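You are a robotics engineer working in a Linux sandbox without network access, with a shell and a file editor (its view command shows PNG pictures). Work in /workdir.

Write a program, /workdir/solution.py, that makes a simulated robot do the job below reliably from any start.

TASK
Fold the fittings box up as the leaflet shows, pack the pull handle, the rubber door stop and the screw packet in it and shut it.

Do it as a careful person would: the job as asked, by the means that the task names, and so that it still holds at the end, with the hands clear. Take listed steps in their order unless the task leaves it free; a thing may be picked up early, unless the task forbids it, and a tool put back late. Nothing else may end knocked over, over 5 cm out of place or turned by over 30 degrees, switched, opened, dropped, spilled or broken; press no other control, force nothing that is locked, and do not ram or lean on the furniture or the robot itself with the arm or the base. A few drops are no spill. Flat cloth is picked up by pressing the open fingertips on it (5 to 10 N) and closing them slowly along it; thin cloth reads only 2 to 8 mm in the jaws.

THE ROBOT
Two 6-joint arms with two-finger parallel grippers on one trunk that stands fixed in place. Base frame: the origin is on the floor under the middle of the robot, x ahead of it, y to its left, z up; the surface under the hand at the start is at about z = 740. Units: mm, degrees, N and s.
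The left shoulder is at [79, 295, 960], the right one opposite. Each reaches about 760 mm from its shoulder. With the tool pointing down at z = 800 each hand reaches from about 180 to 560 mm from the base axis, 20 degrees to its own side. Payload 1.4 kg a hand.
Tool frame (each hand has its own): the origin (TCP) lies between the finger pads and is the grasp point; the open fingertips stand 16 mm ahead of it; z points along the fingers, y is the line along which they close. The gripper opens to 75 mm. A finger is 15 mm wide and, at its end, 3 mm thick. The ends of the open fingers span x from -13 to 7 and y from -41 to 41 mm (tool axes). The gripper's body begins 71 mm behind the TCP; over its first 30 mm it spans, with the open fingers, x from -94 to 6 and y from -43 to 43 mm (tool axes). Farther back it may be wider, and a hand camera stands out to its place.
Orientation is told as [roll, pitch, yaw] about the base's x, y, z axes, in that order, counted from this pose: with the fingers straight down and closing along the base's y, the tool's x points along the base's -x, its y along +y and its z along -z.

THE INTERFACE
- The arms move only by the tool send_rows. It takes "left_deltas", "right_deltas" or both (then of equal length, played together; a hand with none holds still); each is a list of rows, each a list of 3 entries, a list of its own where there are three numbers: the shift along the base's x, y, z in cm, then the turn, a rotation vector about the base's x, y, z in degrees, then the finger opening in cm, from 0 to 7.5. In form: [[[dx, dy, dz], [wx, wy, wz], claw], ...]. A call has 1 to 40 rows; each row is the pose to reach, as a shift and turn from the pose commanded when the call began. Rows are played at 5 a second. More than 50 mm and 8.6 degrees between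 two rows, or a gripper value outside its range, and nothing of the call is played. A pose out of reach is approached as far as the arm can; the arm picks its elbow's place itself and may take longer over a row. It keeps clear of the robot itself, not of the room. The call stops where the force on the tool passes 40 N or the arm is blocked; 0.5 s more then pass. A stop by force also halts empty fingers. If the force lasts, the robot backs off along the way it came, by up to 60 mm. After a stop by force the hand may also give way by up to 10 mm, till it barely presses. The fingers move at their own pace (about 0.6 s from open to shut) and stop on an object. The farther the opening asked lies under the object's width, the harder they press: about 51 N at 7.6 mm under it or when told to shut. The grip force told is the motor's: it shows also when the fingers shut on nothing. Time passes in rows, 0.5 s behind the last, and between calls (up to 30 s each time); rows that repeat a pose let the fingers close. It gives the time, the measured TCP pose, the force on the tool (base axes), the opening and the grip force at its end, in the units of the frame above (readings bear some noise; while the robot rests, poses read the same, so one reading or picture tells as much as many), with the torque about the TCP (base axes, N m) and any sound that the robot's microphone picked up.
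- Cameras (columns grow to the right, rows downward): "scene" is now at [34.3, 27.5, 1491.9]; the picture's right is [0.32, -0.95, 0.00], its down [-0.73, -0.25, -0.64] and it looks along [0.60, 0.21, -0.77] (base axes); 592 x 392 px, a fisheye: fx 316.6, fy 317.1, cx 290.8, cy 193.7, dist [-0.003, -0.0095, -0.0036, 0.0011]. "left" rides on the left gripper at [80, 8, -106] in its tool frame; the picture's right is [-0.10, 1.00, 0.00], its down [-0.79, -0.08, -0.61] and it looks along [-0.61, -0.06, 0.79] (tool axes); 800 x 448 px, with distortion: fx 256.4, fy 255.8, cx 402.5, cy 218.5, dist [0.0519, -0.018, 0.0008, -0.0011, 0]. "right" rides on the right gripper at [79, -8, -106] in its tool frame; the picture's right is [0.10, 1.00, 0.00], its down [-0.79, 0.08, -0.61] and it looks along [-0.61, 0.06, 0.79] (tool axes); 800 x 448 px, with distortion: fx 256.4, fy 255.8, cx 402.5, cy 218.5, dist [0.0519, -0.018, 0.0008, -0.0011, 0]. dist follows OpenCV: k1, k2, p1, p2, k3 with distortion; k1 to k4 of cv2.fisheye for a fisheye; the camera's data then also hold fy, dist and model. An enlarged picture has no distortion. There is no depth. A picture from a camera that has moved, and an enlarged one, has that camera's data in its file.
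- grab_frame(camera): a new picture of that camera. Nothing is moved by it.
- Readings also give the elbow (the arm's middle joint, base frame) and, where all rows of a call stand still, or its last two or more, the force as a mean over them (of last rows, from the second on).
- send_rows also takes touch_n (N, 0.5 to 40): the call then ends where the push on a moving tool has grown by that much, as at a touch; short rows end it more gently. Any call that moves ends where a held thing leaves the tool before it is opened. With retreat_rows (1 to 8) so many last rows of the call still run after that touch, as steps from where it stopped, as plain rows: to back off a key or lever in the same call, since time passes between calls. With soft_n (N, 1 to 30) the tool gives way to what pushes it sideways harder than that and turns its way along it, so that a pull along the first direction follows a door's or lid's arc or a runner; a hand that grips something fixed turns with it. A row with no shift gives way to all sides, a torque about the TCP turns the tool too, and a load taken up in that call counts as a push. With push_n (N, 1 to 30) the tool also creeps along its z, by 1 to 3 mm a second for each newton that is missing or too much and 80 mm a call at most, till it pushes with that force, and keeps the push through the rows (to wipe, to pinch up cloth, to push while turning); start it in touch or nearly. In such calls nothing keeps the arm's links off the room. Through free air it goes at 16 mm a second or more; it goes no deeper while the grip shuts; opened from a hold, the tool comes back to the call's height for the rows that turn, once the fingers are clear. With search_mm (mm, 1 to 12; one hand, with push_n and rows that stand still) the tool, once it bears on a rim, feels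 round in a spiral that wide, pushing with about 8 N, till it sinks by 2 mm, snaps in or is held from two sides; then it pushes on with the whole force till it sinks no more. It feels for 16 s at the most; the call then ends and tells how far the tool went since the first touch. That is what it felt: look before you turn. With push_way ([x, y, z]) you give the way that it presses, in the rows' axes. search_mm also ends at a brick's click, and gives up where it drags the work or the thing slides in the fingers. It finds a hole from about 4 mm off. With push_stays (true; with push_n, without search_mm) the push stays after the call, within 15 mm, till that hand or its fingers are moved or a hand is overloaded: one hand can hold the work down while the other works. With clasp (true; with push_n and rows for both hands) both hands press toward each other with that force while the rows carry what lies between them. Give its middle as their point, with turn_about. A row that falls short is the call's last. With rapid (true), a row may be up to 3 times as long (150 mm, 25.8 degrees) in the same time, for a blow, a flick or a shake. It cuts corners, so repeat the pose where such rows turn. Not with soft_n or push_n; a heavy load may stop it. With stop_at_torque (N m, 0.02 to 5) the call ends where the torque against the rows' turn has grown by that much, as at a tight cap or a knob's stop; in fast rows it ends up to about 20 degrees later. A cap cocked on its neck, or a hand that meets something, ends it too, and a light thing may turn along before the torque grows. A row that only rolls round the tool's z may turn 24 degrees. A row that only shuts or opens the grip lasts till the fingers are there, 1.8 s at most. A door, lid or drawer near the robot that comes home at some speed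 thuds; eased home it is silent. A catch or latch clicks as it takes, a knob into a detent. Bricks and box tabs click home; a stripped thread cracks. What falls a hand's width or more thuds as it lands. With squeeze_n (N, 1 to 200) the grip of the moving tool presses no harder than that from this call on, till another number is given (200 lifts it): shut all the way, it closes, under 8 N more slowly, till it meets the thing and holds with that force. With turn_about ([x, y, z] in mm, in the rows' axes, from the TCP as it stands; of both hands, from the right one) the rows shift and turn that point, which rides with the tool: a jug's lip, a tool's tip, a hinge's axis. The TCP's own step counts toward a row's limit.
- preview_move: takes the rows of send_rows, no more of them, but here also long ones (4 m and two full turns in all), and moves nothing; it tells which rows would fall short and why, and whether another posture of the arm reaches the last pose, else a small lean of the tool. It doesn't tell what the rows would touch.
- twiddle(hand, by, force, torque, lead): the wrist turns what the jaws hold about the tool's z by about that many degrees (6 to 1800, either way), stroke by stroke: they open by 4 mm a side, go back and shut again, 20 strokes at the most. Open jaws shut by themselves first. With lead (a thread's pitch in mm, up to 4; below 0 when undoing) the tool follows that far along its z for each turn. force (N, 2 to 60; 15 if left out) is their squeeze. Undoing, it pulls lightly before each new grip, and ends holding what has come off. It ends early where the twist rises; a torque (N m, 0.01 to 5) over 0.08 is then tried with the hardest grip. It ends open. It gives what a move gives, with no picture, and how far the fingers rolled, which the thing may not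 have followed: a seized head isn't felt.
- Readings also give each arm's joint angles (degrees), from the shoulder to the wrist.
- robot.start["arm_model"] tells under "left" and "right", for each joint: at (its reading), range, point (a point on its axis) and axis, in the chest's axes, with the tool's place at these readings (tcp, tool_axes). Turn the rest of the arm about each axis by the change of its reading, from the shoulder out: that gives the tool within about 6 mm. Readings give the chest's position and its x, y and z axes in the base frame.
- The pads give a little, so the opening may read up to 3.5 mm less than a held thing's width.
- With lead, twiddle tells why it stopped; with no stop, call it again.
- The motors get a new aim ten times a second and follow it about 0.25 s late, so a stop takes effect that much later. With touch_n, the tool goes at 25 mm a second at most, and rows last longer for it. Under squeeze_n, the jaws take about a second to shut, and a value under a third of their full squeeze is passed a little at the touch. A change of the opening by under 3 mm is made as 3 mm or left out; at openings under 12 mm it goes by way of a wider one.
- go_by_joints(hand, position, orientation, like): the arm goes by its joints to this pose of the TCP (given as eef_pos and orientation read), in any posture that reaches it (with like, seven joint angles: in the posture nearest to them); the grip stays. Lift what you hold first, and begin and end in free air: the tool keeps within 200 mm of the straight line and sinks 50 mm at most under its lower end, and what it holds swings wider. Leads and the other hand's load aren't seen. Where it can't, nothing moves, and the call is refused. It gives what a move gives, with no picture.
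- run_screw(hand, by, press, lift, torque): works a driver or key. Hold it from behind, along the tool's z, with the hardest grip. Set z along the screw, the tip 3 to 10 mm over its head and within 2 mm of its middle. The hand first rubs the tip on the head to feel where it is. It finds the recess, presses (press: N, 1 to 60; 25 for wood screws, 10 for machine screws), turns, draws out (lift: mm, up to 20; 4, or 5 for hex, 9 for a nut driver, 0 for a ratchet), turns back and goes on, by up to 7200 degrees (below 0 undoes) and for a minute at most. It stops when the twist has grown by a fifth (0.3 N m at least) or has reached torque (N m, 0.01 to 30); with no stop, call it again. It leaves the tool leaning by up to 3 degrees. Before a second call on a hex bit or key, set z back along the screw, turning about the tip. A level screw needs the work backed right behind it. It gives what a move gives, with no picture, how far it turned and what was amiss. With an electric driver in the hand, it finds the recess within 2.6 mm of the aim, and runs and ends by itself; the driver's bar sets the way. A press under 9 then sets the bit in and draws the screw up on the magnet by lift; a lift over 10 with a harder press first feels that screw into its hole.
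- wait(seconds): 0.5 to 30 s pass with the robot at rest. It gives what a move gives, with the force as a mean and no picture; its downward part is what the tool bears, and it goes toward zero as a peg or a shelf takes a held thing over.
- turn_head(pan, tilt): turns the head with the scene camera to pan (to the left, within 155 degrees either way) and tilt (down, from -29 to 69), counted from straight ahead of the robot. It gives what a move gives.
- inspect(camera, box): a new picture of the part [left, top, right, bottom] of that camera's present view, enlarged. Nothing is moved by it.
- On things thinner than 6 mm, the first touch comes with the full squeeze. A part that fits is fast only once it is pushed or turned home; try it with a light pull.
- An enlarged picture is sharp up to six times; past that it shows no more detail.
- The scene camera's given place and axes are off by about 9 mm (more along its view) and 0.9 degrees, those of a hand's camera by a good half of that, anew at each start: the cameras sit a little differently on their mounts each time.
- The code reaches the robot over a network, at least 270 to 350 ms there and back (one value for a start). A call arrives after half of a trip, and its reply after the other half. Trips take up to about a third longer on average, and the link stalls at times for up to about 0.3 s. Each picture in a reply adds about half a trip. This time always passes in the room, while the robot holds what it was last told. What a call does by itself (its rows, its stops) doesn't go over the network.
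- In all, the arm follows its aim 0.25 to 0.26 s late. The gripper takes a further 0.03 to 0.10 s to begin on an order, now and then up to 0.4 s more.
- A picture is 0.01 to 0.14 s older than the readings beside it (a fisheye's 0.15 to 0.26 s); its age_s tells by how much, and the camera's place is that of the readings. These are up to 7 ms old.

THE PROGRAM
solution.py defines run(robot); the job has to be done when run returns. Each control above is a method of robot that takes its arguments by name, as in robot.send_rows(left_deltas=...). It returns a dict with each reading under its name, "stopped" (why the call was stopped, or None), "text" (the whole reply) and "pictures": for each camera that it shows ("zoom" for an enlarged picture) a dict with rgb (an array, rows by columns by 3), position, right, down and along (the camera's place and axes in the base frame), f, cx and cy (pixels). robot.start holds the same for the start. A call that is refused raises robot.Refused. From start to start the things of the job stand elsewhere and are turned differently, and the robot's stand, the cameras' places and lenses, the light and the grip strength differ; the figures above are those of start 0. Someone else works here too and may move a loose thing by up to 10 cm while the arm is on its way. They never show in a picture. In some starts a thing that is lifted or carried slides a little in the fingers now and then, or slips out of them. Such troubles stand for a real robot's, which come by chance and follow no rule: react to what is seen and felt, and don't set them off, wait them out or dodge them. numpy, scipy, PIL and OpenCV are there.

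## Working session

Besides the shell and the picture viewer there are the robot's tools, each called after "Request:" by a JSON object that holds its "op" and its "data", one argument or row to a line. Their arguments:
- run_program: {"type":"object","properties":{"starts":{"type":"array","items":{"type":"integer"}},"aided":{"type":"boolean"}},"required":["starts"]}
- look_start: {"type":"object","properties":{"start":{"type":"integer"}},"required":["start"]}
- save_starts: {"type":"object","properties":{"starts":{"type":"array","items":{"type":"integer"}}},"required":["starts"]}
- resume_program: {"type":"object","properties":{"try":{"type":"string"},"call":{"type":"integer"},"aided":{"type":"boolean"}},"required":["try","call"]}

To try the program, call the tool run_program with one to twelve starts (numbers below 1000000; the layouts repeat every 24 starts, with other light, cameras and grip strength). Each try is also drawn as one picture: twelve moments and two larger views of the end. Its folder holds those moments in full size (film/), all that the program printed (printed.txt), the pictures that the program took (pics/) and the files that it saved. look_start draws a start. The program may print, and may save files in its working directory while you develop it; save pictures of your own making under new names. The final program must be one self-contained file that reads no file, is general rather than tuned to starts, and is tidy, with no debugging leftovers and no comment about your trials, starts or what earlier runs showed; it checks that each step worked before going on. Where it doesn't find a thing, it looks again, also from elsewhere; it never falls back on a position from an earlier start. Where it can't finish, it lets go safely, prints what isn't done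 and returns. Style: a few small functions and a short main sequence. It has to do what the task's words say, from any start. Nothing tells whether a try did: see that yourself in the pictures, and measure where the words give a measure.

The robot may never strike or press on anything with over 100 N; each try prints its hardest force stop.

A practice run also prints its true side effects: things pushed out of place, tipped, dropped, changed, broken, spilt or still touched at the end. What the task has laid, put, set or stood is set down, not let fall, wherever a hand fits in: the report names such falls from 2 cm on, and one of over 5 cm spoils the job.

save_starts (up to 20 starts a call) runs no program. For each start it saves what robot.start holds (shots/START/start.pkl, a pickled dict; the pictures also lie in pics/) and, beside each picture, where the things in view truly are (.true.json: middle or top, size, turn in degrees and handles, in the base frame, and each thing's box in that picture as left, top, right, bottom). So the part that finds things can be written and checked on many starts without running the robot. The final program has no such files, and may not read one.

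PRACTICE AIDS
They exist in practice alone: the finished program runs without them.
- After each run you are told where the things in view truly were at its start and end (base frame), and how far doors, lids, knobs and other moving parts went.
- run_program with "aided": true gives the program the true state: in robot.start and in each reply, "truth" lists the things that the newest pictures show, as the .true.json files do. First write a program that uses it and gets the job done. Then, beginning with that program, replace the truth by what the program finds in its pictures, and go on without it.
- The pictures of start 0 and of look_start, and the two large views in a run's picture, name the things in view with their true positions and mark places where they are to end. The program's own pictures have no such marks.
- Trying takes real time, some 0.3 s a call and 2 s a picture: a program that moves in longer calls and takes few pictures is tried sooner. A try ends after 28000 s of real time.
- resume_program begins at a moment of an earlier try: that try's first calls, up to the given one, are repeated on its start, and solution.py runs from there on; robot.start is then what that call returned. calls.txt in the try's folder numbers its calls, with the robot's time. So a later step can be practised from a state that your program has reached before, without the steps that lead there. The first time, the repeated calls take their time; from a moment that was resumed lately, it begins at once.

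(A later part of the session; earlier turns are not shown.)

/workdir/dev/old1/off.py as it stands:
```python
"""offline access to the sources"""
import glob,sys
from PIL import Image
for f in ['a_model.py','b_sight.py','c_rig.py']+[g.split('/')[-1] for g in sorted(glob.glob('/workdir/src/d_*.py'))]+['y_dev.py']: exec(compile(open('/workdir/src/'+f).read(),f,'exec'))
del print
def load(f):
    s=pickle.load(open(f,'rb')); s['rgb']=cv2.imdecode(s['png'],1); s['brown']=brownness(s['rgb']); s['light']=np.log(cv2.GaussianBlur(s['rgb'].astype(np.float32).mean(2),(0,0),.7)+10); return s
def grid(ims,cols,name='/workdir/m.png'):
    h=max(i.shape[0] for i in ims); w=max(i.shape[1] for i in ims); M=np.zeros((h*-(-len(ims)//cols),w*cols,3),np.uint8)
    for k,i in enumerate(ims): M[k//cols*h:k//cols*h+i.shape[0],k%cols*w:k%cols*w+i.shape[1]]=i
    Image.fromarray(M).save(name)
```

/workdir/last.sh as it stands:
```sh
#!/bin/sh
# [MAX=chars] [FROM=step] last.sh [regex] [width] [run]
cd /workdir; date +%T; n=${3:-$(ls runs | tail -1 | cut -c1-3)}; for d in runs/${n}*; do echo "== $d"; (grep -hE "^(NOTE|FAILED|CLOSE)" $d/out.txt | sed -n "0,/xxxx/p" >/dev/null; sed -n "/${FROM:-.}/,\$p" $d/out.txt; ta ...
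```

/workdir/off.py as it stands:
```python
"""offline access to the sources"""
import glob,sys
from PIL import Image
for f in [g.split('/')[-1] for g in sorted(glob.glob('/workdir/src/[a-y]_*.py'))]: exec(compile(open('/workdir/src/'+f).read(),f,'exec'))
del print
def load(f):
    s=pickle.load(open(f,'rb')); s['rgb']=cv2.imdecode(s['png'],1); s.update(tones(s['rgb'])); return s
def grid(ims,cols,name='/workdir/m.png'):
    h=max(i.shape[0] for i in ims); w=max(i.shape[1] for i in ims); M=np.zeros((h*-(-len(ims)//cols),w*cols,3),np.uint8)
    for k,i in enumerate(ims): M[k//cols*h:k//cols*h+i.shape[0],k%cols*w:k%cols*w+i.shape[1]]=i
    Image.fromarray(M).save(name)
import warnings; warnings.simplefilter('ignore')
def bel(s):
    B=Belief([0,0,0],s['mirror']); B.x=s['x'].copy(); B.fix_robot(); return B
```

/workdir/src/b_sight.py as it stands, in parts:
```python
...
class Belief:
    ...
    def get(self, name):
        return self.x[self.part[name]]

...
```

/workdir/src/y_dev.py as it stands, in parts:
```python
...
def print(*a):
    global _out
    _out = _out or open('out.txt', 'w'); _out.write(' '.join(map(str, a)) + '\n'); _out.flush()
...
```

Request:
{"op": "run_program", "data": {
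  "starts": [9,10,18,19,2,3],
  "aided": true
}}

```text
start 9: the program ran to its end; ended at 1128 s after 405 calls; force stops 1, the hardest at 44 N; side effects: fb handle on the floor; fb handle was dropped, not set down; picture: runs/071_start9/film.png
truly, at the start (base frame, mm): fittings box middle [441.0, -26.0, 741.0], turned 14.0 degrees; pull handle middle [314.0, 316.0, 750.0], turned 60.0 degrees; fittings box inside top [440.0, -24.0, 743.0], turned 14.0 degrees; rubber door stop middle [454.0, 457.0, 750.0], turned -16.0 degrees; screw packet middle [500.0, -251.0, 750.0], turned 124.0 degrees; fittings box lid flap middle [370.0, 254.0, 741.0], turned to 0.0 degrees (shut 90.0, open 0.0); fittings box lid middle [392.0, 165.0, 741.0], turned to 0.0 degrees (shut 90.0, open 0.0); fittings box left lid wing middle [279.0, 140.0, 741.0], turned to 0.0 degrees (shut 90.0, open 0.0); fittings box back wall middle [416.0, 72.0, 741.0], turned to -0.0 degrees (shut 90.0, open 0.0); fittings box right lid wing middle [503.0, 197.0, 741.0], turned to 0.0 degrees (shut 90.0, open 0.0); fittings box left back ear middle [294.0, 41.0, 741.0], turned to 0.0 degrees (shut 90.0, open 0.0); fittings box left side middle [318.0, -57.0, 741.0], turned to 0.0 degrees (shut 90.0, open 0.0); fittings box left front ear middle [344.0, -156.0, 741.0], turned to -0.0 degrees (shut 90.0, open 0.0); fittings box right back ear middle [538.0, 103.0, 741.0], turned to 0.0 degrees (shut 90.0, open 0.0); fittings box front wall middle [466.0, -124.0, 741.0], turned to -0.0 degrees (shut 90.0, open 0.0); fittings box wall top middle [472.0, -151.0, 741.0], turned to -0.0 degrees (shut 90.0, open 0.0)
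truly, at the end (base frame, mm): fittings box middle [413.0, -105.0, 741.0], turned -39.0 degrees; pull handle middle [77.0, 1283.0, 8.0], turned -87.0 degrees; fittings box inside top [414.0, -104.0, 743.0], turned -39.0 degrees; rubber door stop middle [359.0, -70.0, 753.0], turned -52.0 degrees; screw packet middle [417.0, -111.0, 753.0], turned 144.0 degrees; electric cross screwdriver middle [534.0, 570.0, 899.0], turned -90.0 degrees; screw block middle [420.0, 590.0, 750.0], turned -90.0 degrees; hub cap middle [350.0, 705.0, 745.0], turned 0.0 degrees; tool block middle [535.0, 570.0, 775.0], turned -90.0 degrees; fittings box wall top middle [367.0, -162.0, 790.0], turned to 94.0 degrees (shut 90.0, open 0.0); fittings box right front ear middle [423.0, -207.0, 766.0], turned to 89.6 degrees (shut 90.0, open 0.0); fittings box front wall middle [364.0, -164.0, 766.0], turned to 89.4 degrees (shut 90.0, open 0.0); fittings box inner wall middle [369.0, -159.0, 766.0], turned to 85.1 degrees (shut 90.0, open 0.0); fittings box left front ear middle [311.0, -116.0, 766.0], turned to 89.6 degrees (shut 90.0, open 0.0)
truly, parts that move: fittings box lid flap turns from 90 (shut) to 0 (open) degrees: 0 at the start, 0 to 101.6 on the way, 51.2 at the end; fittings box lid turns from 90 (shut) to 0 (open) degrees: 0 at the start, -1.8 to 13.3 on the way, -1.1 at the end; fittings box left lid wing turns from 90 (shut) to 0 (open) degrees: 0 at the start, 0 to 167.1 on the way, 87.6 at the end; fittings box back wall turns from 90 (shut) to 0 (open) degrees: -0 at the start, -0.1 to 90.5 on the way, 31.1 at the end; fittings box right lid wing turns from 90 (shut) to 0 (open) degrees: 0 at the start, 0 to 170.2 on the way, 89.8 at the end; fittings box left back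 ear turns from 90 (shut) to 0 (open) degrees: 0 at the start, -12.3 to 163.5 on the way, 87.7 at the end; fittings box left side turns from 90 (shut) to 0 (open) degrees: 0 at the start, 0 to 141 on the way, 89.8 at the end; fittings box left front ear turns from 90 (shut) to 0 (open) degrees: -0 at the start, -12.3 to 140.5 on the way, 89.6 at the end

start 10: the program ran to its end; ended at 991 s after 364 calls; force stops 0; side effects: none; picture: runs/071_start10/film.png
truly, at the start (base frame, mm): fittings box middle [383.0, -77.0, 741.0], turned -162.0 degrees; pull handle middle [435.0, 369.0, 750.0], turned -20.0 degrees; fittings box inside top [384.0, -78.0, 743.0], turned -162.0 degrees; rubber door stop middle [229.0, 414.0, 750.0], turned 108.0 degrees; fittings box right side middle [263.0, -115.0, 741.0], turned to 0.0 degrees (shut 90.0, open 0.0); fittings box right back ear middle [294.0, -211.0, 741.0], turned to 0.0 degrees (shut 90.0, open 0.0); fittings box back wall middle [414.0, -173.0, 741.0], turned to -0.0 degrees (shut 90.0, open 0.0); fittings box right front ear middle [232.0, -17.0, 741.0], turned to -0.0 degrees (shut 90.0, open 0.0); fittings box front wall middle [352.0, 20.0, 741.0], turned to -0.0 degrees (shut 90.0, open 0.0); fittings box wall top middle [344.0, 46.0, 741.0], turned to -0.0 degrees (shut 90.0, open 0.0); fittings box inner wall middle [336.0, 73.0, 741.0], turned to -0.0 degrees (shut 90.0, open 0.0); fittings box right lid wing middle [334.0, -303.0, 741.0], turned to 0.0 degrees (shut 90.0, open 0.0); fittings box left side middle [503.0, -38.0, 741.0], turned to 0.0 degrees (shut 90.0, open 0.0); fittings box lid middle [443.0, -265.0, 741.0], turned to 0.0 degrees (shut 90.0, open 0.0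); fittings box left back ear middle [534.0, -134.0, 741.0], turned to 0.0 degrees (shut 90.0, open 0.0); fittings box left front ear middle [472.0, 59.0, 741.0], turned to -0.0 degrees (shut 90.0, open 0.0)
truly, at the end (base frame, mm): fittings box middle [399.0, 89.0, 741.0], turned -177.0 degrees; fittings box inside top [400.0, 87.0, 743.0], turned -177.0 degrees; electric cross screwdriver middle [484.0, 520.0, 899.0], turned -90.0 degrees; hanger screw middle [370.0, 503.0, 762.0], turned 0.0 degrees; screw block middle [370.0, 540.0, 750.0], turned -90.0 degrees; electric cross screwdriver shaft middle [485.0, 520.0, 795.0], turned to -0.0 degrees (shut 0.0, open 360.0); tool block middle [485.0, 520.0, 775.0], turned -90.0 degrees; fittings box wall top middle [395.0, 163.0, 791.0], turned to 83.2 degrees (shut 90.0, open 0.0); fittings box front wall middle [395.0, 166.0, 766.0], turned to 89.5 degrees (shut 90.0, open 0.0); fittings box inner wall middle [395.0, 159.0, 767.0], turned to 95.9 degrees (shut 90.0, open 0.0); fittings box lid flap middle [396.0, 154.0, 764.0], turned to 84.6 degrees (shut 90.0, open 0.0)
truly, parts that move: fittings box right side turns from 90 (shut) to 0 (open) degrees: 0 at the start, 0 to 140.7 on the way, 89.7 at the end; fittings box right back ear turns from 90 (shut) to 0 (open) degrees: 0 at the start, -11.8 to 164.3 on the way, 89.6 at the end; fittings box back wall turns from 90 (shut) to 0 (open) degrees: -0 at the start, -0.4 to 90.5 on the way, 87.6 at the end; fittings box right front ear turns from 90 (shut) to 0 (open) degrees: -0 at the start, -11.8 to 139.5 on the way, 89.6 at the end; fittings box front wall turns from 90 (shut) to 0 (open) degrees: -0 at the start, -0.1 to 93.1 on the way, 89.5 at the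 end; fittings box wall top turns from 90 (shut) to 0 (open) degrees: -0 at the start, -0.1 to 92.7 on the way, 83.2 at the end; fittings box inner wall turns from 90 (shut) to 0 (open) degrees: -0 at the start, -0.1 to 107.3 on the way, 95.9 at the end; fittings box right lid wing turns from 90 (shut) to 0 (open) degrees: 0 at the start, 0 to 172 on the way, 89.3 at the end

start 18: the program ran to its end; ended at 851 s after 328 calls; force stops 0; side effects: none; picture: runs/071_start18/film.png
truly, at the start (base frame, mm): fittings box middle [418.0, 125.0, 741.0], turned 176.0 degrees; pull handle middle [531.0, 391.0, 750.0], turned -100.0 degrees; fittings box inside top [417.0, 123.0, 743.0], turned 176.0 degrees; rubber door stop middle [724.0, 457.0, 750.0], turned -167.0 degrees; screw packet middle [626.0, -102.0, 750.0], turned 10.0 degrees; fittings box right lid wing middle [288.0, -67.0, 741.0], turned to 0.0 degrees (shut 90.0, open 0.0); fittings box right back ear middle [285.0, 33.0, 741.0], turned to 0.0 degrees (shut 90.0, open 0.0); fittings box lid middle [404.0, -72.0, 741.0], turned to 0.0 degrees (shut 90.0, open 0.0); fittings box back wall middle [410.0, 24.0, 741.0], turned to -0.0 degrees (shut 90.0, open 0.0); fittings box right side middle [292.0, 133.0, 741.0], turned to 0.0 degrees (shut 90.0, open 0.0); fittings box lid flap middle [397.0, -163.0, 741.0], turned to 0.0 degrees (shut 90.0, open 0.0); hanger screw middle [420.0, 553.0, 762.0], turned 0.0 degrees; hanger screw middle [420.0, 578.0, 762.0], turned 0.0 degrees; hanger screw middle [420.0, 603.0, 762.0], turned 0.0 degrees; screw block middle [420.0, 590.0, 750.0], turned -90.0 degrees; hanger screw middle [420.0, 628.0, 762.0], turned 0.0 degrees
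truly, at the end (base frame, mm): fittings box middle [414.0, 109.0, 741.0], turned 179.0 degrees; fittings box inside top [414.0, 107.0, 743.0], turned 179.0 degrees; hanger screw middle [420.0, 553.0, 762.0], turned 0.0 degrees; electric cross screwdriver middle [534.0, 570.0, 899.0], turned -90.0 degrees; screw block middle [420.0, 590.0, 750.0], turned -90.0 degrees; electric cross screwdriver shaft middle [535.0, 570.0, 795.0], turned to -0.0 degrees (shut 0.0, open 360.0); tool block middle [535.0, 570.0, 775.0], turned -90.0 degrees; fittings box right front ear middle [343.0, 184.0, 766.0], turned to 89.6 degrees (shut 90.0, open 0.0); fittings box wall top middle [416.0, 183.0, 791.0], turned to 83.3 degrees (shut 90.0, open 0.0); fittings box front wall middle [416.0, 186.0, 766.0], turned to 89.5 degrees (shut 90.0, open 0.0); fittings box inner wall middle [416.0, 179.0, 767.0], turned to 95.8 degrees (shut 90.0, open 0.0); fittings box lid flap middle [415.0, 174.0, 765.0], turned to 85.1 degrees (shut 90.0, open 0.0); fittings box right side middle [312.0, 111.0, 766.0], turned to 89.6 degrees (shut 90.0, open 0.0); fittings box right lid wing middle [317.0, 107.0, 769.0], turned to 89.4 degrees (shut 90.0, open 0.0)
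truly, parts that move: fittings box right lid wing turns from 90 (shut) to 0 (open) degrees: 0 at the start, 0 to 172 on the way, 89.4 at the end; fittings box right back ear turns from 90 (shut) to 0 (open) degrees: 0 at the start, -10.8 to 163.6 on the way, 89.6 at the end; fittings box lid turns from 90 (shut) to 0 (open) degrees: 0 at the start, -0.4 to 94.6 on the way, 94.6 at the end; fittings box back wall turns from 90 (shut) to 0 (open) degrees: -0 at the start, -0.9 to 90.5 on the way, 87.6 at the end; fittings box right side turns from 90 (shut) to 0 (open) degrees: 0 at the start, 0 to 140.2 on the way, 89.6 at the end; fittings box lid flap turns from 90 (shut) to 0 (open) degrees: 0 at the start, 0 to 107.4 on the way, 85.1 at the end; way bar (green end pushed in: it drives in; red: o slides from -5 (shut) to 5 (open) mm: 5 at the start, 5 to 5 on the way, 5 at the end; fittings box right front ear turns from 90 (shut) to 0 (open) degrees: -0 at the start, -10.8 to 140.1 on the way, 89.6 at the end

start 19: the program ran to its end; ended at 1166 s after 429 calls; force stops 3, the hardest at 44 N; side effects: none; picture: runs/071_start19/film.png
truly, at the start (base frame, mm): fittings box middle [281.0, -123.0, 741.0], turned -18.0 degrees; pull handle middle [494.0, 272.0, 750.0], turned 106.0 degrees; fittings box inside top [282.0, -121.0, 743.0], turned -18.0 degrees; rubber door stop middle [229.0, 383.0, 750.0], turned -173.0 degrees; screw packet middle [450.0, -324.0, 750.0], turned 160.0 degrees; fittings box lid flap middle [370.0, 152.0, 741.0], turned to 0.0 degrees (shut 90.0, open 0.0); fittings box lid middle [342.0, 65.0, 741.0], turned to 0.0 degrees (shut 90.0, open 0.0); fittings box left lid wing middle [232.0, 103.0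, 741.0], turned to 0.0 degrees (shut 90.0, open 0.0); fittings box front wall middle [250.0, -219.0, 741.0], turned to -0.0 degrees (shut 90.0, open 0.0); fittings box right side middle [401.0, -162.0, 741.0], turned to 0.0 degrees (shut 90.0, open 0.0); fittings box back wall middle [312.0, -26.0, 741.0], turned to -0.0 degrees (shut 90.0, open 0.0); fittings box wall top middle [242.0, -246.0, 741.0], turned to -0.0 degrees (shut 90.0, open 0.0); fittings box left back ear middle [192.0, 12.0, 741.0], turned to 0.0 degrees (shut 90.0, open 0.0); fittings box right lid wing middle [453.0, 32.0, 741.0], turned to 0.0 degrees (shut 90.0, open 0.0); fittings box right front ear middle [370.0, -259.0, 741.0], turned to -0.0 degrees (shut 90.0, open 0.0); fittings box inner wall middle [233.0, -272.0, 741.0], turned to -0.0 degrees (shut 90.0, open 0.0)
truly, at the end (base frame, mm): fittings box middle [399.0, -107.0, 741.0], turned -5.0 degrees; rubber door stop middle [344.0, -108.0, 753.0], turned 81.0 degrees; screw packet middle [401.0, -124.0, 753.0], turned 175.0 degrees; electric cross screwdriver middle [434.0, 520.0, 899.0], turned -90.0 degrees; way bar (green end pushed in: it drives in; red: o middle [429.0, 520.0, 848.0], slid to 5.0 (shut -5.0, open 5.0); electric cross screwdriver shaft middle [435.0, 520.0, 795.0], turned to -0.0 degrees (shut 0.0, open 360.0); screw block middle [320.0, 540.0, 750.0], turned -90.0 degrees; tool block middle [435.0, 520.0, 775.0], turned -90.0 degrees; hub cap middle [250.0, 655.0, 745.0], turned 0.0 degrees; fittings box wall top middle [392.0, -180.0, 790.0], turned to 94.6 degrees (shut 90.0, open 0.0); fittings box front wall middle [392.0, -183.0, 766.0], turned to 89.4 degrees (shut 90.0, open 0.0); fittings box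 inner wall middle [392.0, -176.0, 766.0], turned to 84.5 degrees (shut 90.0, open 0.0); fittings box lid flap middle [393.0, -171.0, 764.0], turned to 84.6 degrees (shut 90.0, open 0.0)
truly, parts that move: fittings box lid flap turns from 90 (shut) to 0 (open) degrees: 0 at the start, 0 to 106.9 on the way, 84.6 at the end; fittings box lid turns from 90 (shut) to 0 (open) degrees: 0 at the start, -0.5 to 95.1 on the way, 95.1 at the end; fittings box left lid wing turns from 90 (shut) to 0 (open) degrees: 0 at the start, 0 to 167.9 on the way, 87.9 at the end; fittings box front wall turns from 90 (shut) to 0 (open) degrees: -0 at the start, -0.1 to 90.5 on the way, 89.4 at the end; fittings box right side turns from 90 (shut) to 0 (open) degrees: 0 at the start, 0 to 142.4 on the way, 89.8 at the end; fittings box back wall turns from 90 (shut) to 0 (open) degrees: -0 at the start, -0.1 to 90.5 on the way, 87.6 at the end; fittings box wall top turns from 90 (shut) to 0 (open) degrees: -0 at the start, -0.1 to 97.6 on the way, 94.6 at the end; fittings box left back ear turns from 90 (shut) to 0 (open) degrees: 0 at the start, -13.8 to 163.4 on the way, 89.4 at the end

start 2: the program ran to its end; ended at 914 s after 341 calls; force stops 1, the hardest at 40 N; side effects: none; picture: runs/071_start2/film.png
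truly, at the start (base frame, mm): fittings box middle [345.0, 123.0, 741.0], turned 153.0 degrees; pull handle middle [246.0, 372.0, 750.0], turned 102.0 degrees; fittings box inside top [344.0, 121.0, 743.0], turned 153.0 degrees; rubber door stop middle [517.0, 322.0, 750.0], turned 25.0 degrees; screw packet middle [452.0, -214.0, 750.0], turned -142.0 degrees; fittings box right front ear middle [279.0, 272.0, 741.0], turned to -0.0 degrees (shut 90.0, open 0.0); fittings box lid middle [254.0, -52.0, 741.0], turned to 0.0 degrees (shut 90.0, open 0.0); fittings box inner wall middle [416.0, 262.0, 741.0], turned to -0.0 degrees (shut 90.0, open 0.0); fittings box wall top middle [404.0, 238.0, 741.0], turned to -0.0 degrees (shut 90.0, open 0.0); fittings box back wall middle [298.0, 33.0, 741.0], turned to -0.0 degrees (shut 90.0, open 0.0); fittings box front wall middle [391.0, 213.0, 741.0], turned to -0.0 degrees (shut 90.0, open 0.0); fittings box right side middle [232.0, 181.0, 741.0], turned to 0.0 degrees (shut 90.0, open 0.0); electric cross screwdriver middle [434.0, 570.0, 899.0], turned -90.0 degrees; fittings box right lid wing middle [150.0, -2.0, 741.0], turned to 0.0 degrees (shut 90.0, open 0.0); fittings box left lid wing middle [356.0, -108.0, 741.0], turned to 0.0 degrees (shut 90.0, open 0.0); fittings box lid flap middle [212.0, -134.0, 741.0], turned to 0.0 degrees (shut 90.0, open 0.0)
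truly, at the end (base frame, mm): fittings box middle [388.0, 95.0, 741.0], turned 180.0 degrees; pull handle middle [378.0, 64.0, 753.0], turned 1.0 degrees; fittings box inside top [388.0, 93.0, 743.0], turned 180.0 degrees; rubber door stop middle [324.0, 90.0, 753.0], turned 19.0 degrees; screw packet middle [415.0, 118.0, 773.0], turned -93.0 degrees; electric cross screwdriver middle [434.0, 570.0, 899.0], turned -90.0 degrees; way bar (green end pushed in: it drives in; red: o middle [429.0, 570.0, 848.0], slid to 5.0 (shut -5.0, open 5.0); screw block middle [320.0, 590.0, 750.0], turned -90.0 degrees; electric cross screwdriver shaft middle [435.0, 570.0, 795.0], turned to -0.0 degrees (shut 0.0, open 360.0); tool block middle [435.0, 570.0, 775.0], turned -90.0 degrees; fittings box lid flap middle [386.0, -146.0, 863.0], turned to 54.7 degrees (shut 90.0, open 0.0); fittings box wall top middle [388.0, 168.0, 791.0], turned to 85.1 degrees (shut 90.0, open 0.0); fittings box front wall middle [389.0, 171.0, 766.0], turned to 89.4 degrees (shut 90.0, open 0.0); fittings box inner wall middle [388.0, 164.0, 767.0], turned to 94.0 degrees (shut 90.0, open 0.0); fittings box right lid wing middle [289.0, -76.0, 823.0], turned to 87.5 degrees (shut 90.0, open 0.0); fittings box right side middle [286.0, 95.0, 766.0], turned to 88.9 degrees (shut 90.0, open 0.0)
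truly, parts that move: fittings box right front ear turns from 90 (shut) to 0 (open) degrees: -0 at the start, -15.9 to 139.7 on the way, 89.6 at the end; fittings box lid turns from 90 (shut) to 0 (open) degrees: 0 at the start, -0.8 to 13.4 on the way, -0.8 at the end; fittings box inner wall turns from 90 (shut) to 0 (open) degrees: -0 at the start, -0 to 110.6 on the way, 94 at the end; fittings box wall top turns from 90 (shut) to 0 (open) degrees: -0 at the start, -0 to 87.9 on the way, 85.1 at the end; fittings box back wall turns from 90 (shut) to 0 (open) degrees: -0 at the start, -0.7 to 90.5 on the way, 32.5 at the end; fittings box front wall turns from 90 (shut) to 0 (open) degrees: -0 at the start, -0.1 to 91.1 on the way, 89.4 at the end; fittings box right side turns from 90 (shut) to 0 (open) degrees: 0 at the start, 0 to 142.1 on the way, 88.9 at the end; fittings box right lid wing turns from 90 (shut) to 0 (open) degrees: 0 at the start, 0 to 167.3 on the way, 87.5 at the end

start 3: the program ran to its end; ended at 1033 s after 395 calls; force stops 0; side effects: none; picture: runs/071_start3/film.png
truly, at the start (base frame, mm): fittings box middle [422.0, -105.0, 741.0], turned -169.0 degrees; pull handle middle [515.0, 173.0, 750.0], turned -90.0 degrees; fittings box inside top [422.0, -107.0, 743.0], turned -169.0 degrees; rubber door stop middle [348.0, 220.0, 750.0], turned -158.0 degrees; screw packet middle [745.0, -393.0, 750.0], turned 98.0 degrees; hanger screw middle [470.0, 503.0, 762.0], turned 0.0 degrees; hanger screw middle [470.0, 478.0, 762.0], turned 0.0 degrees; hanger screw middle [470.0, 528.0, 762.0], turned 0.0 degrees; hanger screw middle [470.0, 453.0, 762.0], turned 0.0 degrees; screw block middle [470.0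, 490.0, 750.0], turned -90.0 degrees; hub cap middle [400.0, 605.0, 745.0], turned 0.0 degrees; electric cross screwdriver middle [584.0, 470.0, 899.0], turned -90.0 degrees; way bar (green end pushed in: it drives in; red: o middle [579.0, 470.0, 848.0], slid to 5.0 (shut -5.0, open 5.0); hub cap middle [400.0, 660.0, 745.0], turned 0.0 degrees; fittings box right side middle [298.0, -130.0, 741.0], turned to 0.0 degrees (shut 90.0, open 0.0); fittings box right back ear middle [318.0, -228.0, 741.0], turned to 0.0 degrees (shut 90.0, open 0.0)
truly, at the end (base frame, mm): fittings box middle [393.0, 92.0, 741.0], turned -176.0 degrees; fittings box inside top [393.0, 90.0, 743.0], turned -176.0 degrees; hanger screw middle [470.0, 478.0, 762.0], turned 0.0 degrees; hanger screw middle [470.0, 453.0, 762.0], turned 0.0 degrees; hanger screw middle [470.0, 503.0, 762.0], turned 0.0 degrees; hub cap middle [400.0, 605.0, 745.0], turned 0.0 degrees; hanger screw middle [470.0, 528.0, 762.0], turned 0.0 degrees; screw block middle [470.0, 490.0, 750.0], turned -90.0 degrees; electric cross screwdriver middle [584.0, 470.0, 899.0], turned -90.0 degrees; way bar (green end pushed in: it drives in; red: o middle [579.0, 470.0, 848.0], slid to 5.0 (shut -5.0, open 5.0); fittings box right front ear middle [315.0, 159.0, 766.0], turned to 89.6 degrees (shut 90.0, open 0.0); fittings box wall top middle [387.0, 165.0, 791.0], turned to 86.8 degrees (shut 90.0, open 0.0); electric cross screwdriver shaft middle [585.0, 470.0, 795.0], turned to -0.0 degrees (shut 0.0, open 360.0); fittings box front wall middle [387.0, 168.0, 766.0], turned to 89.4 degrees (shut 90.0, open 0.0); tool block middle [585.0, 470.0, 775.0], turned -90.0 degrees; fittings box inner wall middle [388.0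, 161.0, 767.0], turned to 92.3 degrees (shut 90.0, open 0.0)
truly, parts that move: way bar (green end pushed in: it drives in; red: o slides from -5 (shut) to 5 (open) mm: 5 at the start, 5 to 5 on the way, 5 at the end; fittings box right side turns from 90 (shut) to 0 (open) degrees: 0 at the start, 0 to 140.5 on the way, 89.7 at the end; fittings box right back ear turns from 90 (shut) to 0 (open) degrees: 0 at the start, -11.5 to 166.8 on the way, 89.6 at the end; fittings box right lid wing turns from 90 (shut) to 0 (open) degrees: 0 at the start, 0 to 172 on the way, 88.6 at the end; fittings box lid flap turns from 90 (shut) to 0 (open) degrees: 0 at the start, 0 to 112 on the way, 84.6 at the end; fittings box lid turns from 90 (shut) to 0 (open) degrees: 0 at the start, -0.8 to 95.1 on the way, 95.1 at the end; fittings box back wall turns from 90 (shut) to 0 (open) degrees: -0 at the start, -0.1 to 90.5 on the way, 87.6 at the end; fittings box right front ear turns from 90 (shut) to 0 (open) degrees: -0 at the start, -11.5 to 139.4 on the way, 89.6 at the end
```

```bash
cd /workdir && MAX=2200 ./last.sh '^(NOTE|FAILED|GAVE|CHECK|PICK|   found|   near|CLIP)' 170
```

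```text
21:54:47
== runs/071_start10
@ calibrate 25 t54; found 29 pull [428, 367, 159] 0.94/0.85 e7 rubb [222, 413, 0] 0.87/0.33 e7 scre [747, -301, 90] 0.88/0.26 e8;@ clear_table 29 t54;@ place_box 39 t97;@ fold_sides 73 t201;@ fold_back_ears 97 t271;@ fold_front_ears 121 t340;NOTE 168 ['heard: click, click'];@ fold_front 173 t454;FAILED 196 the far wing does not stay up ;@ fold_wings 218 t591;@ fold_flap 233 t632;@ raise_back 250 t684; found 255; near pull h 0.89 [-2. 6. -1.];PICK 261 pull cost 10 pitch 12 gap 16; found 270 pull [390, 48, 3] 0.95/0.74 e7; near rubber 0.88 [-4. 9. 1.];CLIP 274 left [ 34.6 14.5 143.9 21.4 -16.2 -53.2];CLIP 275 left [ 34.9 13.5 144.2 22.6 -16.2 -52.9];PICK 276 rubb cost 104 pitch 12 gap 36; found 285 rubb [334, 101, 0] 0.90/0.34 e6; near screw 0.76 [8. 2. 5.];PICK 291 scre cost 79 pitch 50 gap 59; found 300 scre [406, -301, 90] 0.89/0.10 e11; near screw 0.90 [ 1. -1. 0.];PICK 306 scre cost 29 pitch 12 gap 39;NOTE 307 ['heard: thud', 'stopped in row 12 (right hand): the held thing left the tool; the commanded pose is now the measured one']; found 315 scre [408, -288, 90] 0.90/0.11 e9; near screw 0.89 [-1. -0. 0.];PICK 321 scre cost 25 pitch 12 gap 39; found 330 scre [410, 99, 6] 0.88/0.10 e7;@ pack 330 t900;@ shut 363 t978;
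== runs/071_start18
@ calibrate 25 t54; found 29 pull [519, 387, 81] 0.85/0.83 e13 rubb [717, 455, 0] 0.86/0.34 e8 scre [618, -104, 12] 0.90/0.29 e8; near screw 0.85 [ 2. -1. 0.];PICK 35 scre cost 46 pitch 28 gap 39; found 44 scre [399, -301, 0] 0.63/0.31 e13;@ clear_table 44 t92;@ place_box 49 t112;@ fold_sides 74 t187;@ fold_back_ears 98 t256;@ fold_front_ears 122 t325;NOTE 169 ['heard: click, click'];@ fold_front 174 t441;@ fold_wings 198 t511;@ fold_flap 213 t552;@ raise_back 230 t603; found 235; near pull h 0.77 [1. 6. 1.];PICK 241 pull cost 15 pitch 12 gap 16; found 250 pull [394, 74, 177] 0.91/0.83 e10; near screw 0.88 [ 1. -4. 0.];PICK 256 scre cost 33 pitch 12 gap 39; found 265 scre [417, 121, 0] 0.91/0.15 e8; near rubber 0.80 [7. 7. 5.];PICK 271 rubb cost 88 pitch 50 gap 36; found 280 rubb [391, 346, 0] 0.90/0.34 e10; near rubber 0.87 [-1. 8. 1.];PICK 286 rubb cost 21 pitch 12 gap 35; found 295 rubb [343, 127, 0] 0.91/0.34 e10;@ pack 295 t762;@ shut 327 t838;
== runs/071_start19
@ calibrate 25 t54; found 29 pull [475, 287, 111] 0.95/0.84 e24 rubb [206, 387, 0] 0.84/0.35 e23 scre [460, -307, 162] 0.85/0.27 e20; near pull h 0.62 [ 2. 11. -1.];PICK 35 pull cost 11 pitch 12 gap 16; found 44 pull [401, 288, 0] 0.93/0.83 e22; near screw 0.89 [ 3. -5. 1.];PICK 50 scre cost 23 pitch 12 gap 39; found 59 scre [522, -327, 0] 0.86/0.27 e23;@ clear_table 59 t124;FAILED 84 the box could not be drawn into reach ;@ place_box 94 t242;@ fold_sides 125 t332;@ fold_back_ears 149 t400;@ fold_front_ears 173 t469;NOTE 212 ['heard: click, click'];@ fold_front 217 t568;@ fold_wings 253 t677;@ fold_flap 268 t719;NOTE 272 ['stopped in row 10 (right hand): the force on the tool passed its limit at 41 N (the readings are from after the stop); the commanded pose is now the measured o;NOTE 273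 ['stopped in row 3 (right hand): the force on the tool passed its limit at 44 N (the readings are from after the stop); the commanded pose is now the measured on;FAILED 280 the lid does not stay off the table ;NOTE 295 ['stopped in row 9 (right hand): the force on the tool passed its limit at 42 N (the readings are from after the stop); the commanded pose is now the measured on;FAILED 307 the box did not stay where it was pinned ;@ raise_back 331 t912; found 336; near pull h 0.87 [1. 4. 0.];PICK 342 pull cost 8 pitch 12 gap 16; found 351 pull [395, -45, 177] 0.88/0.75 e15; near screw 0.89 [ 4. -3. 1.];PICK 357 scre cost 20 pitch 12 gap 39; found 366 scre [404, -111, 0] 0.89/0.18 e13; near rubber 0.87 [-1. 6. 2.];CLIP 371 left [ 8.2 15.1 150.6 24.7 -36. -95.6];PICK 372 rubb cost 228 pitch 36 gap 37; found 381 rubb [389, 300, 0] 0.89/0.35 e23; near rubber 0.85 [0. 4. 0.];PICK 387 rubb cost 19 pitch 12 gap 35; found 396 rubb [346, -95, 0] 0.77/0.35 e12;@ pack 396 t1077;@ shut 428 t1154;
== runs/071_start2
@ calibrate 25 t55; found 29 pull [252, 366, 102] 0.84/0.85 e8 rubb [525, 320, 0] 0.87/0.36 e8 scre [461, -217, 36] 0.87/0.17 e10; near screw 0.88 [-5. -6. -1.];PICK 35 scre cost 37 pitch 12 gap 39; found 44 scre [402, -299, 0] 0.81/0.17 e7;@ clear_table 44 t92;@ place_box 59 t147;@ fold_sides 86 t224;@ fold_back_ears 110 t293;@ fold_front_ears 134 t362;NOTE 173 ['heard: click, click'];@ fold_front 178 t464;NOTE 183 ['stopped in row 6 (right hand): the force on the tool passed its limit at 40 N (the readings are from after the stop); the commanded pose is now the measured on;@ fold_wings 209 t551;@ fold_flap 224 t593;@ raise_back 241 t646; found 246; near pull h 0.77 [-3. 5. 1.];PICK 252 pull cost 25 pitch 12 gap 16; found 261 pull [388, 77, 177] 0.90/0.85 e8; near rubber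 0.80 [ 0. 3. -0.];PICK 267 rubb cost 19 pitch 12 gap 35; found 276 rubb [348, 131, 0] 0.93/0.36 e9; near screw 0.90 [-3. -6. -0.];PICK 282 scre None; found 288 scre [319, -247, 6] 0.86/0.16 e7; near screw 0.77 [-4. -6. 1.];PICK 294 scre cost 38 pitch 12 gap 19;FAILED 309 the screw packet was not found ;FAILED 330 the screw packet was not found ;FAILED 341 the screw packet was not found ;GAVE UP the screw packet was not found;
== runs/071_start3
@ calibrate 25 t53; found 29 pull [518, 171, 90] 0.89/0.58 e4 rubb [352, 220, 0] 0.89/0.35 e4 scre [750, -396, 96] 0.89/0.36 e5; near pull h 0.86 [ 1. 6. -1.];PICK 35 pull cost 12 pitch 12 gap 16; found 44 pull [518, 297, 177] 0.91/0.58 e3; near rubber 0.78 [-0. 6. -1.];PICK 50 rubb cost 30 pitch 12 gap 35; found 59 rubb [390, 363, 0] 0.90/0.35 e6;@ clear_table 59 t128;@ place_box 69 t169;@ fold_sides 93 t242;@ fold_back_ears 117 t311;@ fold_front_ears 141 t379;NOTE 184 ['heard: click, click'];@ fold_front 189 t485;@ fold_wings 213 t556;@ fold_flap 228 t598;@ raise_back 245 t650; found 250; near pull h 0.77 [-0. 3. -0.];PICK 256 pull cost 27 pitch 12 gap 16; found 265 pull [395, 65, 3] 0.89/0.58 e4; near rubber 0.87 [-2. 7. 1.];PICK 271 rubb cost 23 pitch 12 gap 35; found 280 rubb [342, 116, 0] 0.91/0.36 e6; near screw 0.87 [6. 4. 4.];PICK 286 scre cost 76 pitch 50 gap 59; found 295 scre [413, -302, 90] 0.91/0.16 e2; near screw 0.74 [ 1. -1. 0.];PICK 301 scre cost 39 pitch 12 gap 39; found 310 scre [418, 115, 0] 0.89/0.17 e6;@ pack 310 t814;FAILED 342 the lid is not shut ;@ shut 394 t1020;
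== runs/071_start9
@ calibrate 25 t55; found 29 pull [324, 314, 60] 0.85/0.84 e10 rubb [467, 456, 0] 0.88/0.36 e13 scre [506, -252, 126] 0.86/0.26 e6; near screw 0.63 [ 5. -4. 1.];PICK 35 scre cost 23 pitch 12 gap 39; found 44 scre [526, -297, 0] 0.71/0.29 e6; near pull h 0.71 [-2. 1. -0.];NOTE 50 ['heard: thud', 'stopped in row 6 (left hand): the held thing left the tool; the commanded pose is now the measured one'];NOTE 51 ['heard: thud'];PICK 51 pull None; found 56 pull [596, -30, 102] 0.63/0.84 e1411; near pull h 0.43 [ 17. -17. -2.];PICK 60 pull None; found 65 pull [485, -470, 90] 0.84/0.84 e1800;@ clear_table 65 t140;@ place_box 80 t194;CLIP 103 right [ 27.8 59.2 77.2 87.6 -26.7 -68.7];@ fold_sides 109 t283;@ fold_back_ears 133 t353;@ fold_front_ears 157 t423;NOTE 196 ['heard: click, click'];@ fold_front 201 t526;@ fold_wings 230 t613;@ fold_flap 245 t655;@ raise_back 262 t708; found 267 pull [484, 165, 3] 0.67/0.84 e1190; near pull h 0.22 [ 40. -42. 6.];PICK 270 pull None; found 275 pull [567, 104, 171] 0.65/0.84 e1277; near pull h 0.14 [ 1. 9. -0.];PICK 278 pull None; found 284 pull [485, -470, 90] 0.84/0.84 e1800; near pull h 0.02 [-32. -10. 1.];PICK 287 pull None; found 292 pull [560, 68, 153] 0.55/0.84 e1307; near pull h 0.13 [ 1. -22. 2.];PICK 295 pull None; found 301 pull [580, 32, 144] 0.54/0.84 e1349; near rubber 0.84 [4. 2. 1.];PICK 307 rubb cost 22 pitch 12 gap 35; found 316 rubb [287, -135, 0] 0.83/0.35 e8; near screw 0.83 [ 4. -5. 1.];PICK 322 scre cost 20 pitch 12 gap 39; found 331 scre [339, -186, 144] 0.89/0.13 e10; near pull h 0.15 [54. 2. 10.];PICK 334 pull None; found 340 pull [632, 29, 87] 0.58/0.84 e1372 rubb [282, -143, 0] 0.74/0.35 e9 scre [325, -200, 132] 0.89/0.15 e9; near pull h 0.38 [14. 25. -3.];PICK 343 pull None; found 348 pull [485, -470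, 90] 0.84/0.84 e1800; near pull h 0.01 [-32. -6. 0.];PICK 351 pull None;FAILED 351 the pull handle could not be brought to its place ;NOTE 355 ['stopped in row 5 (right hand): the force on the tool passed its limit at 44 N (the readings are from after the stop); the commanded pose is now the measured on;FAILED 379 the box could not be drawn into reach ;FAILED 405 the box could not be drawn into reach ;GAVE UP t
```

View /workdir/runs/071_start9/film.png

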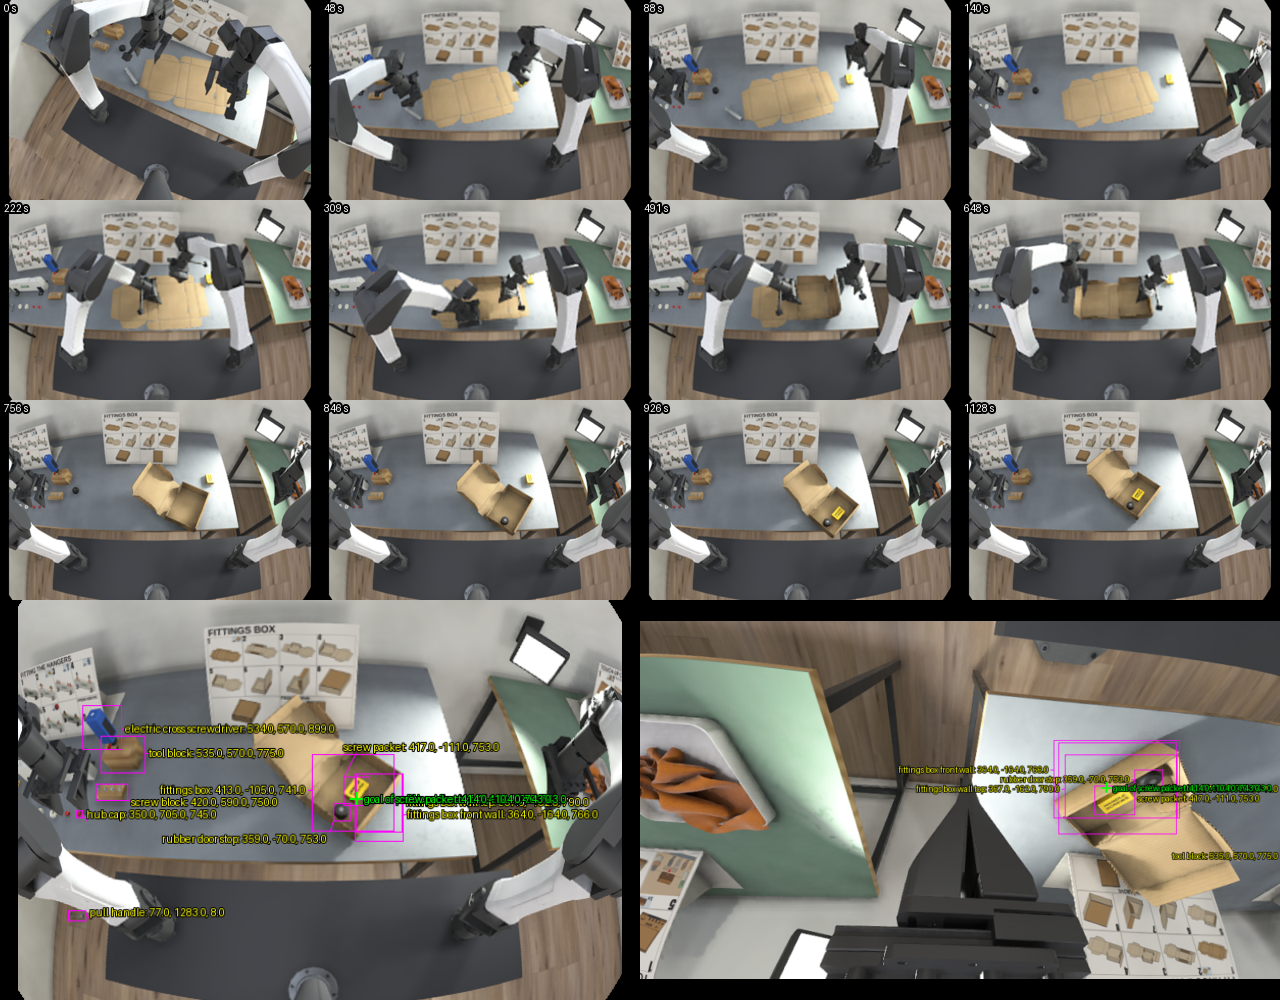

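```bash
cd /workdir && sed -n '/found 44/,/found 56/p' runs/071_start9/out.txt | cut -c1-200; sed -n 48,53p runs/071_start9/calls.txt | cut -c1-200; cat runs/071_start9/printed.txt | tail -5 | cut -c1-600; ls runs/071_start9 runs/071_start9/film; echo; sed -n '/found 276/,/FAILED 309/p' runs/071_start2/out.txt | cut -c1-160; cat v.py | head -30
```

```text
   found 44 scre [526, -297, 0] 0.71/0.29 e6
46 l at=-47 354 81 o=226 8 9 d=0 2 0 f=0 0 0 F=0 0 -1 g=75
   near pull h 0.71 [-2.  1. -0.]
48 l at=-41 363 2 o=226 8 9 d=0 0 -1 f=0 0 0 F=0 1 -2 g=46
49 l at=-41 363 2 o=226 8 9 d=0 1 -1 f=0 0 0 F=-1 1 1 g=16
NOTE 50 ['heard: thud', 'stopped in row 6 (left hand): the held thing left the tool; the commanded pose is now the measured one']
NOTE 51 ['heard: thud']
51 l at=-47 354 81 o=226 8 9 d=1 -1 0 f=0 0 0 F=-1 0 0 g=0
PICK 51 pull None
52 l at=-74 532 250 o=166 0 0 d=3 0 -1 f=0 0 0 F=4 2 2 g=0
   T 53  | saw  fit 1.00 err [ 9.1 -2.  -0. ]
   found 56 pull [596, -30, 102] 0.63/0.84 e1411
48 107.1 s send_rows
49 109.8 s send_rows
50 112.5 s send_rows
51 113.6 s go_by_joints
52 118.9 s send_rows
53 119.3 s inspect
runs/071_start9:
calls.txt
checks.pkl
ck_calibrate.pkl
ck_clear_table.pkl
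ck_fold_back_ears.pkl
ck_fold_flap.pkl
ck_fold_front.pkl
ck_fold_front_ears.pkl
ck_fold_sides.pkl
ck_fold_wings.pkl
ck_place_box.pkl
ck_raise_back.pkl
film
film.png
looks.pkl
moves.pkl
out.txt
pics
printed.txt
shots
solution.py

runs/071_start9/film:
00_0s.png
01_48s.png
02_88s.png
03_140s.png
04_222s.png
05_309s.png
06_491s.png
07_648s.png
08_756s.png
09_846s.png
10_926s.png
11_1128s.png

   found 276 rubb [348, 131, 0] 0.93/0.36 e9
278 r at=10 408 81 o=178 12 -1 d=0 -1 -1 f=0 0 0 F=4 0 0 g=75
   near screw  0.90 [-3. -6. -0.]
280 r at=18 414 2 o=178 12 -1 d=-1 -1 -1 f=0 0 0 F=3 1 -1 g=71
281 r at=18 414 2 o=178 12 0 d=2 1 0 f=0 0 0 F=-1 1 2 g=36
282 r at=10 408 81 o=178 12 -1 d=1 0 -3 f=0 0 0 F=0 -1 4 g=0
PICK 282 scre None
283 r at=10 408 90 o=178 12 -1 d=1 0 0 f=0 0 0 F=0 0 3 g=0
284 r at=-124 585 250 o=178 0 0 d=-1 2 -1 f=0 0 0 F=3 2 2 g=0
   T 285  | saw  fit 0.95 err [ 6.6 -1.2 -0.4]
   found 288 scre [319, -247, 6] 0.86/0.16 e7
290 r at=-67 349 81 o=262 2 12 d=0 -1 1 f=0 0 0 F=0 -1 -2 g=75
   near screw  0.77 [-4. -6.  1.]
292 r at=-69 366 3 o=262 2 12 d=0 2 1 f=0 0 0 F=0 1 -2 g=75
293 r at=-69 366 3 o=262 2 12 d=1 0 -1 f=0 0 0 F=0 -1 -2 g=39
294 r at=-67 349 81 o=262 2 12 d=0 -1 -1 f=0 0 0 F=1 -1 3 g=19
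PICK 294 scre cost 38 pitch 12 gap 19
295 r at=18 -15 59 o=181 17 -6 d=-3 1 -4 f=0 0 0 F=4 -6 0 g=19
296 r at=18 -15 4 o=181 16 -5 d=3 -3 39 f=0 0 0 F=6 -6 -12 g=20
297 r at=18 -15 4 o=181 16 -5 d=0 0 1 f=0 0 0 F=-2 3 -6 g=36
298 r at=-66 348 225 o=262 2 12 d=1 0 2 f=0 0 0 F=-3 2 0 g=36
299 r at=-124 585 250 o=178 0 0 d=2 0 0 f=0 0 0 F=2 3 4 g=36
   T 300 y=112 | saw  fit 0.95 err [ 7.4 -1.9  0.2]
304 l at=16 -140 250 o=178 6 1 d=-1 0 0 f=0 0 0 F=2 1 1 g=75
306 l at=-161 -355 250 o=178 0 0 d=-1 -2 -1 f=0 0 0 F=2 -2 2 g=75
307 r at=32 359 250 o=178 6 -1 d=1 -1 2 f=0 0 0 F=5 -2 3 g=75
309 r at=-131 585 250 o=178 0 0 d=-1 3 1 f=0 0 0 F=3 3 2 g=75
FAILED 309 the screw packet was not found 
"""v.py cols scale run:shot[:o] ... ; o = overlay rim"""
from off import *
def show(spec, scale):
    r,n,*o=spec.split(':'); s=load(f'runs/{r}/shots/{int(n):03d}.pkl'); im=s['rgb'].copy()
    if o and 'o' in o[0]:
        B=bel(s)
        if 't' in o[0]: B.set_folds(true_angles(s['T'],B.mirror))
        for p in B.pixels(s,B.rim(RIM_POINT)): cv2.circle(im,tuple(np.int32(p*16)),14,(0,255,0),-1,cv2.LINE_AA,4)
    if len(o)>1:
        l,t,rr,b=map(int,o[1].split(',')); im=im[t:b,l:rr]
    k=scale/im.shape[1]
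    return cv2.resize(im,None,fx=k,fy=k,interpolation=cv2.INTER_AREA if k<1 else cv2.INTER_CUBIC)
if __name__=='__main__': grid([show(a,int(sys.argv[2])) for a in sys.argv[3:]],int(sys.argv[1]))
```

```bash
cd /workdir && ls runs/071_start9/pics | sed -n 1,30p | tr '\n' ' '; python3 v.py 2 600 071_start9:47 071_start9:54 071_start2:279 071_start2:291 071_start2:288 071_start2:300; python3 - <<'E'
from off import *
for r,ns,name in (('071_start9',(43,47,53,54,55),'pull handle'),('071_start2',(276,279,285,288,291,300,302),'screw packet'),('071_start10',(300,303,312,313,315),'screw packet')):
    for n in ns:
        try: s=load(f'runs/{r}/shots/{n:03d}.pkl')
        except: continue
        t=s['T'].get(name); print(r,n,t and {k:(np.round(v,0).tolist() if not isinstance(v,str) else v) for k,v in t.items() if k in('centre','yaw','tilt','size')})
E
```

```text
000_left.json 000_left.png 000_right.json 000_right.png 000_scene.json 000_scene.png 004_scene.json 004_scene.png 005_zoom.json 005_zoom.png 009_left.json 009_left.png 010_right.json 010_right.png 013_left.json 013_left.png 014_right.json 014_right.png 017_left.json 017_left.png 018_right.json 018_right.png 021_left.json 021_left.png 022_right.json 022_right.png 025_left.json 025_left.png 026_right.json 026_right.png 071_start9 43 {'centre': [314.0, 316.0, 750.0], 'size': [112.0, 16.0, 21.0], 'yaw': 60.0, 'tilt': 0}
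071_start9 47 {'centre': [314.0, 316.0, 750.0], 'size': [112.0, 16.0, 21.0], 'yaw': 60.0, 'tilt': 0}
071_start9 53 {'centre': [77.0, 1283.0, 8.0], 'size': [112.0, 16.0, 21.0], 'yaw': -87.0, 'tilt': 90}
071_start9 54 {'centre': [77.0, 1283.0, 8.0], 'size': [112.0, 16.0, 21.0], 'yaw': -87.0, 'tilt': 90}
071_start9 55 {'centre': [77.0, 1283.0, 8.0], 'size': [112.0, 16.0, 21.0], 'yaw': -87.0, 'tilt': 90}
071_start2 276 {'centre': [395.0, -296.0, 750.0], 'size': [60.0, 40.0, 20.0], 'yaw': -180.0, 'tilt': 0}
071_start2 279 {'centre': [395.0, -296.0, 750.0], 'size': [60.0, 40.0, 20.0], 'yaw': -180.0, 'tilt': 0}
071_start2 285 {'centre': [312.0, -245.0, 750.0], 'size': [60.0, 40.0, 20.0], 'yaw': -173.0, 'tilt': 0}
071_start2 288 {'centre': [312.0, -245.0, 750.0], 'size': [60.0, 40.0, 20.0], 'yaw': -173.0, 'tilt': 0}
071_start2 291 {'centre': [312.0, -245.0, 750.0], 'size': [60.0, 40.0, 20.0], 'yaw': -173.0, 'tilt': 0}
071_start2 300 {'centre': [415.0, 133.0, 773.0], 'size': [60.0, 40.0, 20.0], 'yaw': -94.0, 'tilt': 90}
071_start2 302 {'centre': [415.0, 133.0, 773.0], 'size': [60.0, 40.0, 20.0], 'yaw': -94.0, 'tilt': 90}
071_start10 300 {'centre': [417.0, -302.0, 750.0], 'size': [60.0, 40.0, 20.0], 'yaw': 91.0, 'tilt': 0}
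071_start10 303 {'centre': [417.0, -302.0, 750.0], 'size': [60.0, 40.0, 20.0], 'yaw': 91.0, 'tilt': 0}
071_start10 312 {'centre': [417.0, -288.0, 750.0], 'size': [60.0, 40.0, 20.0], 'yaw': 92.0, 'tilt': 0}
071_start10 313 {'centre': [417.0, -288.0, 750.0], 'size': [60.0, 40.0, 20.0], 'yaw': 92.0, 'tilt': 0}
071_start10 315 {'centre': [417.0, -288.0, 750.0], 'size': [60.0, 40.0, 20.0], 'yaw': 92.0, 'tilt': 0}
```

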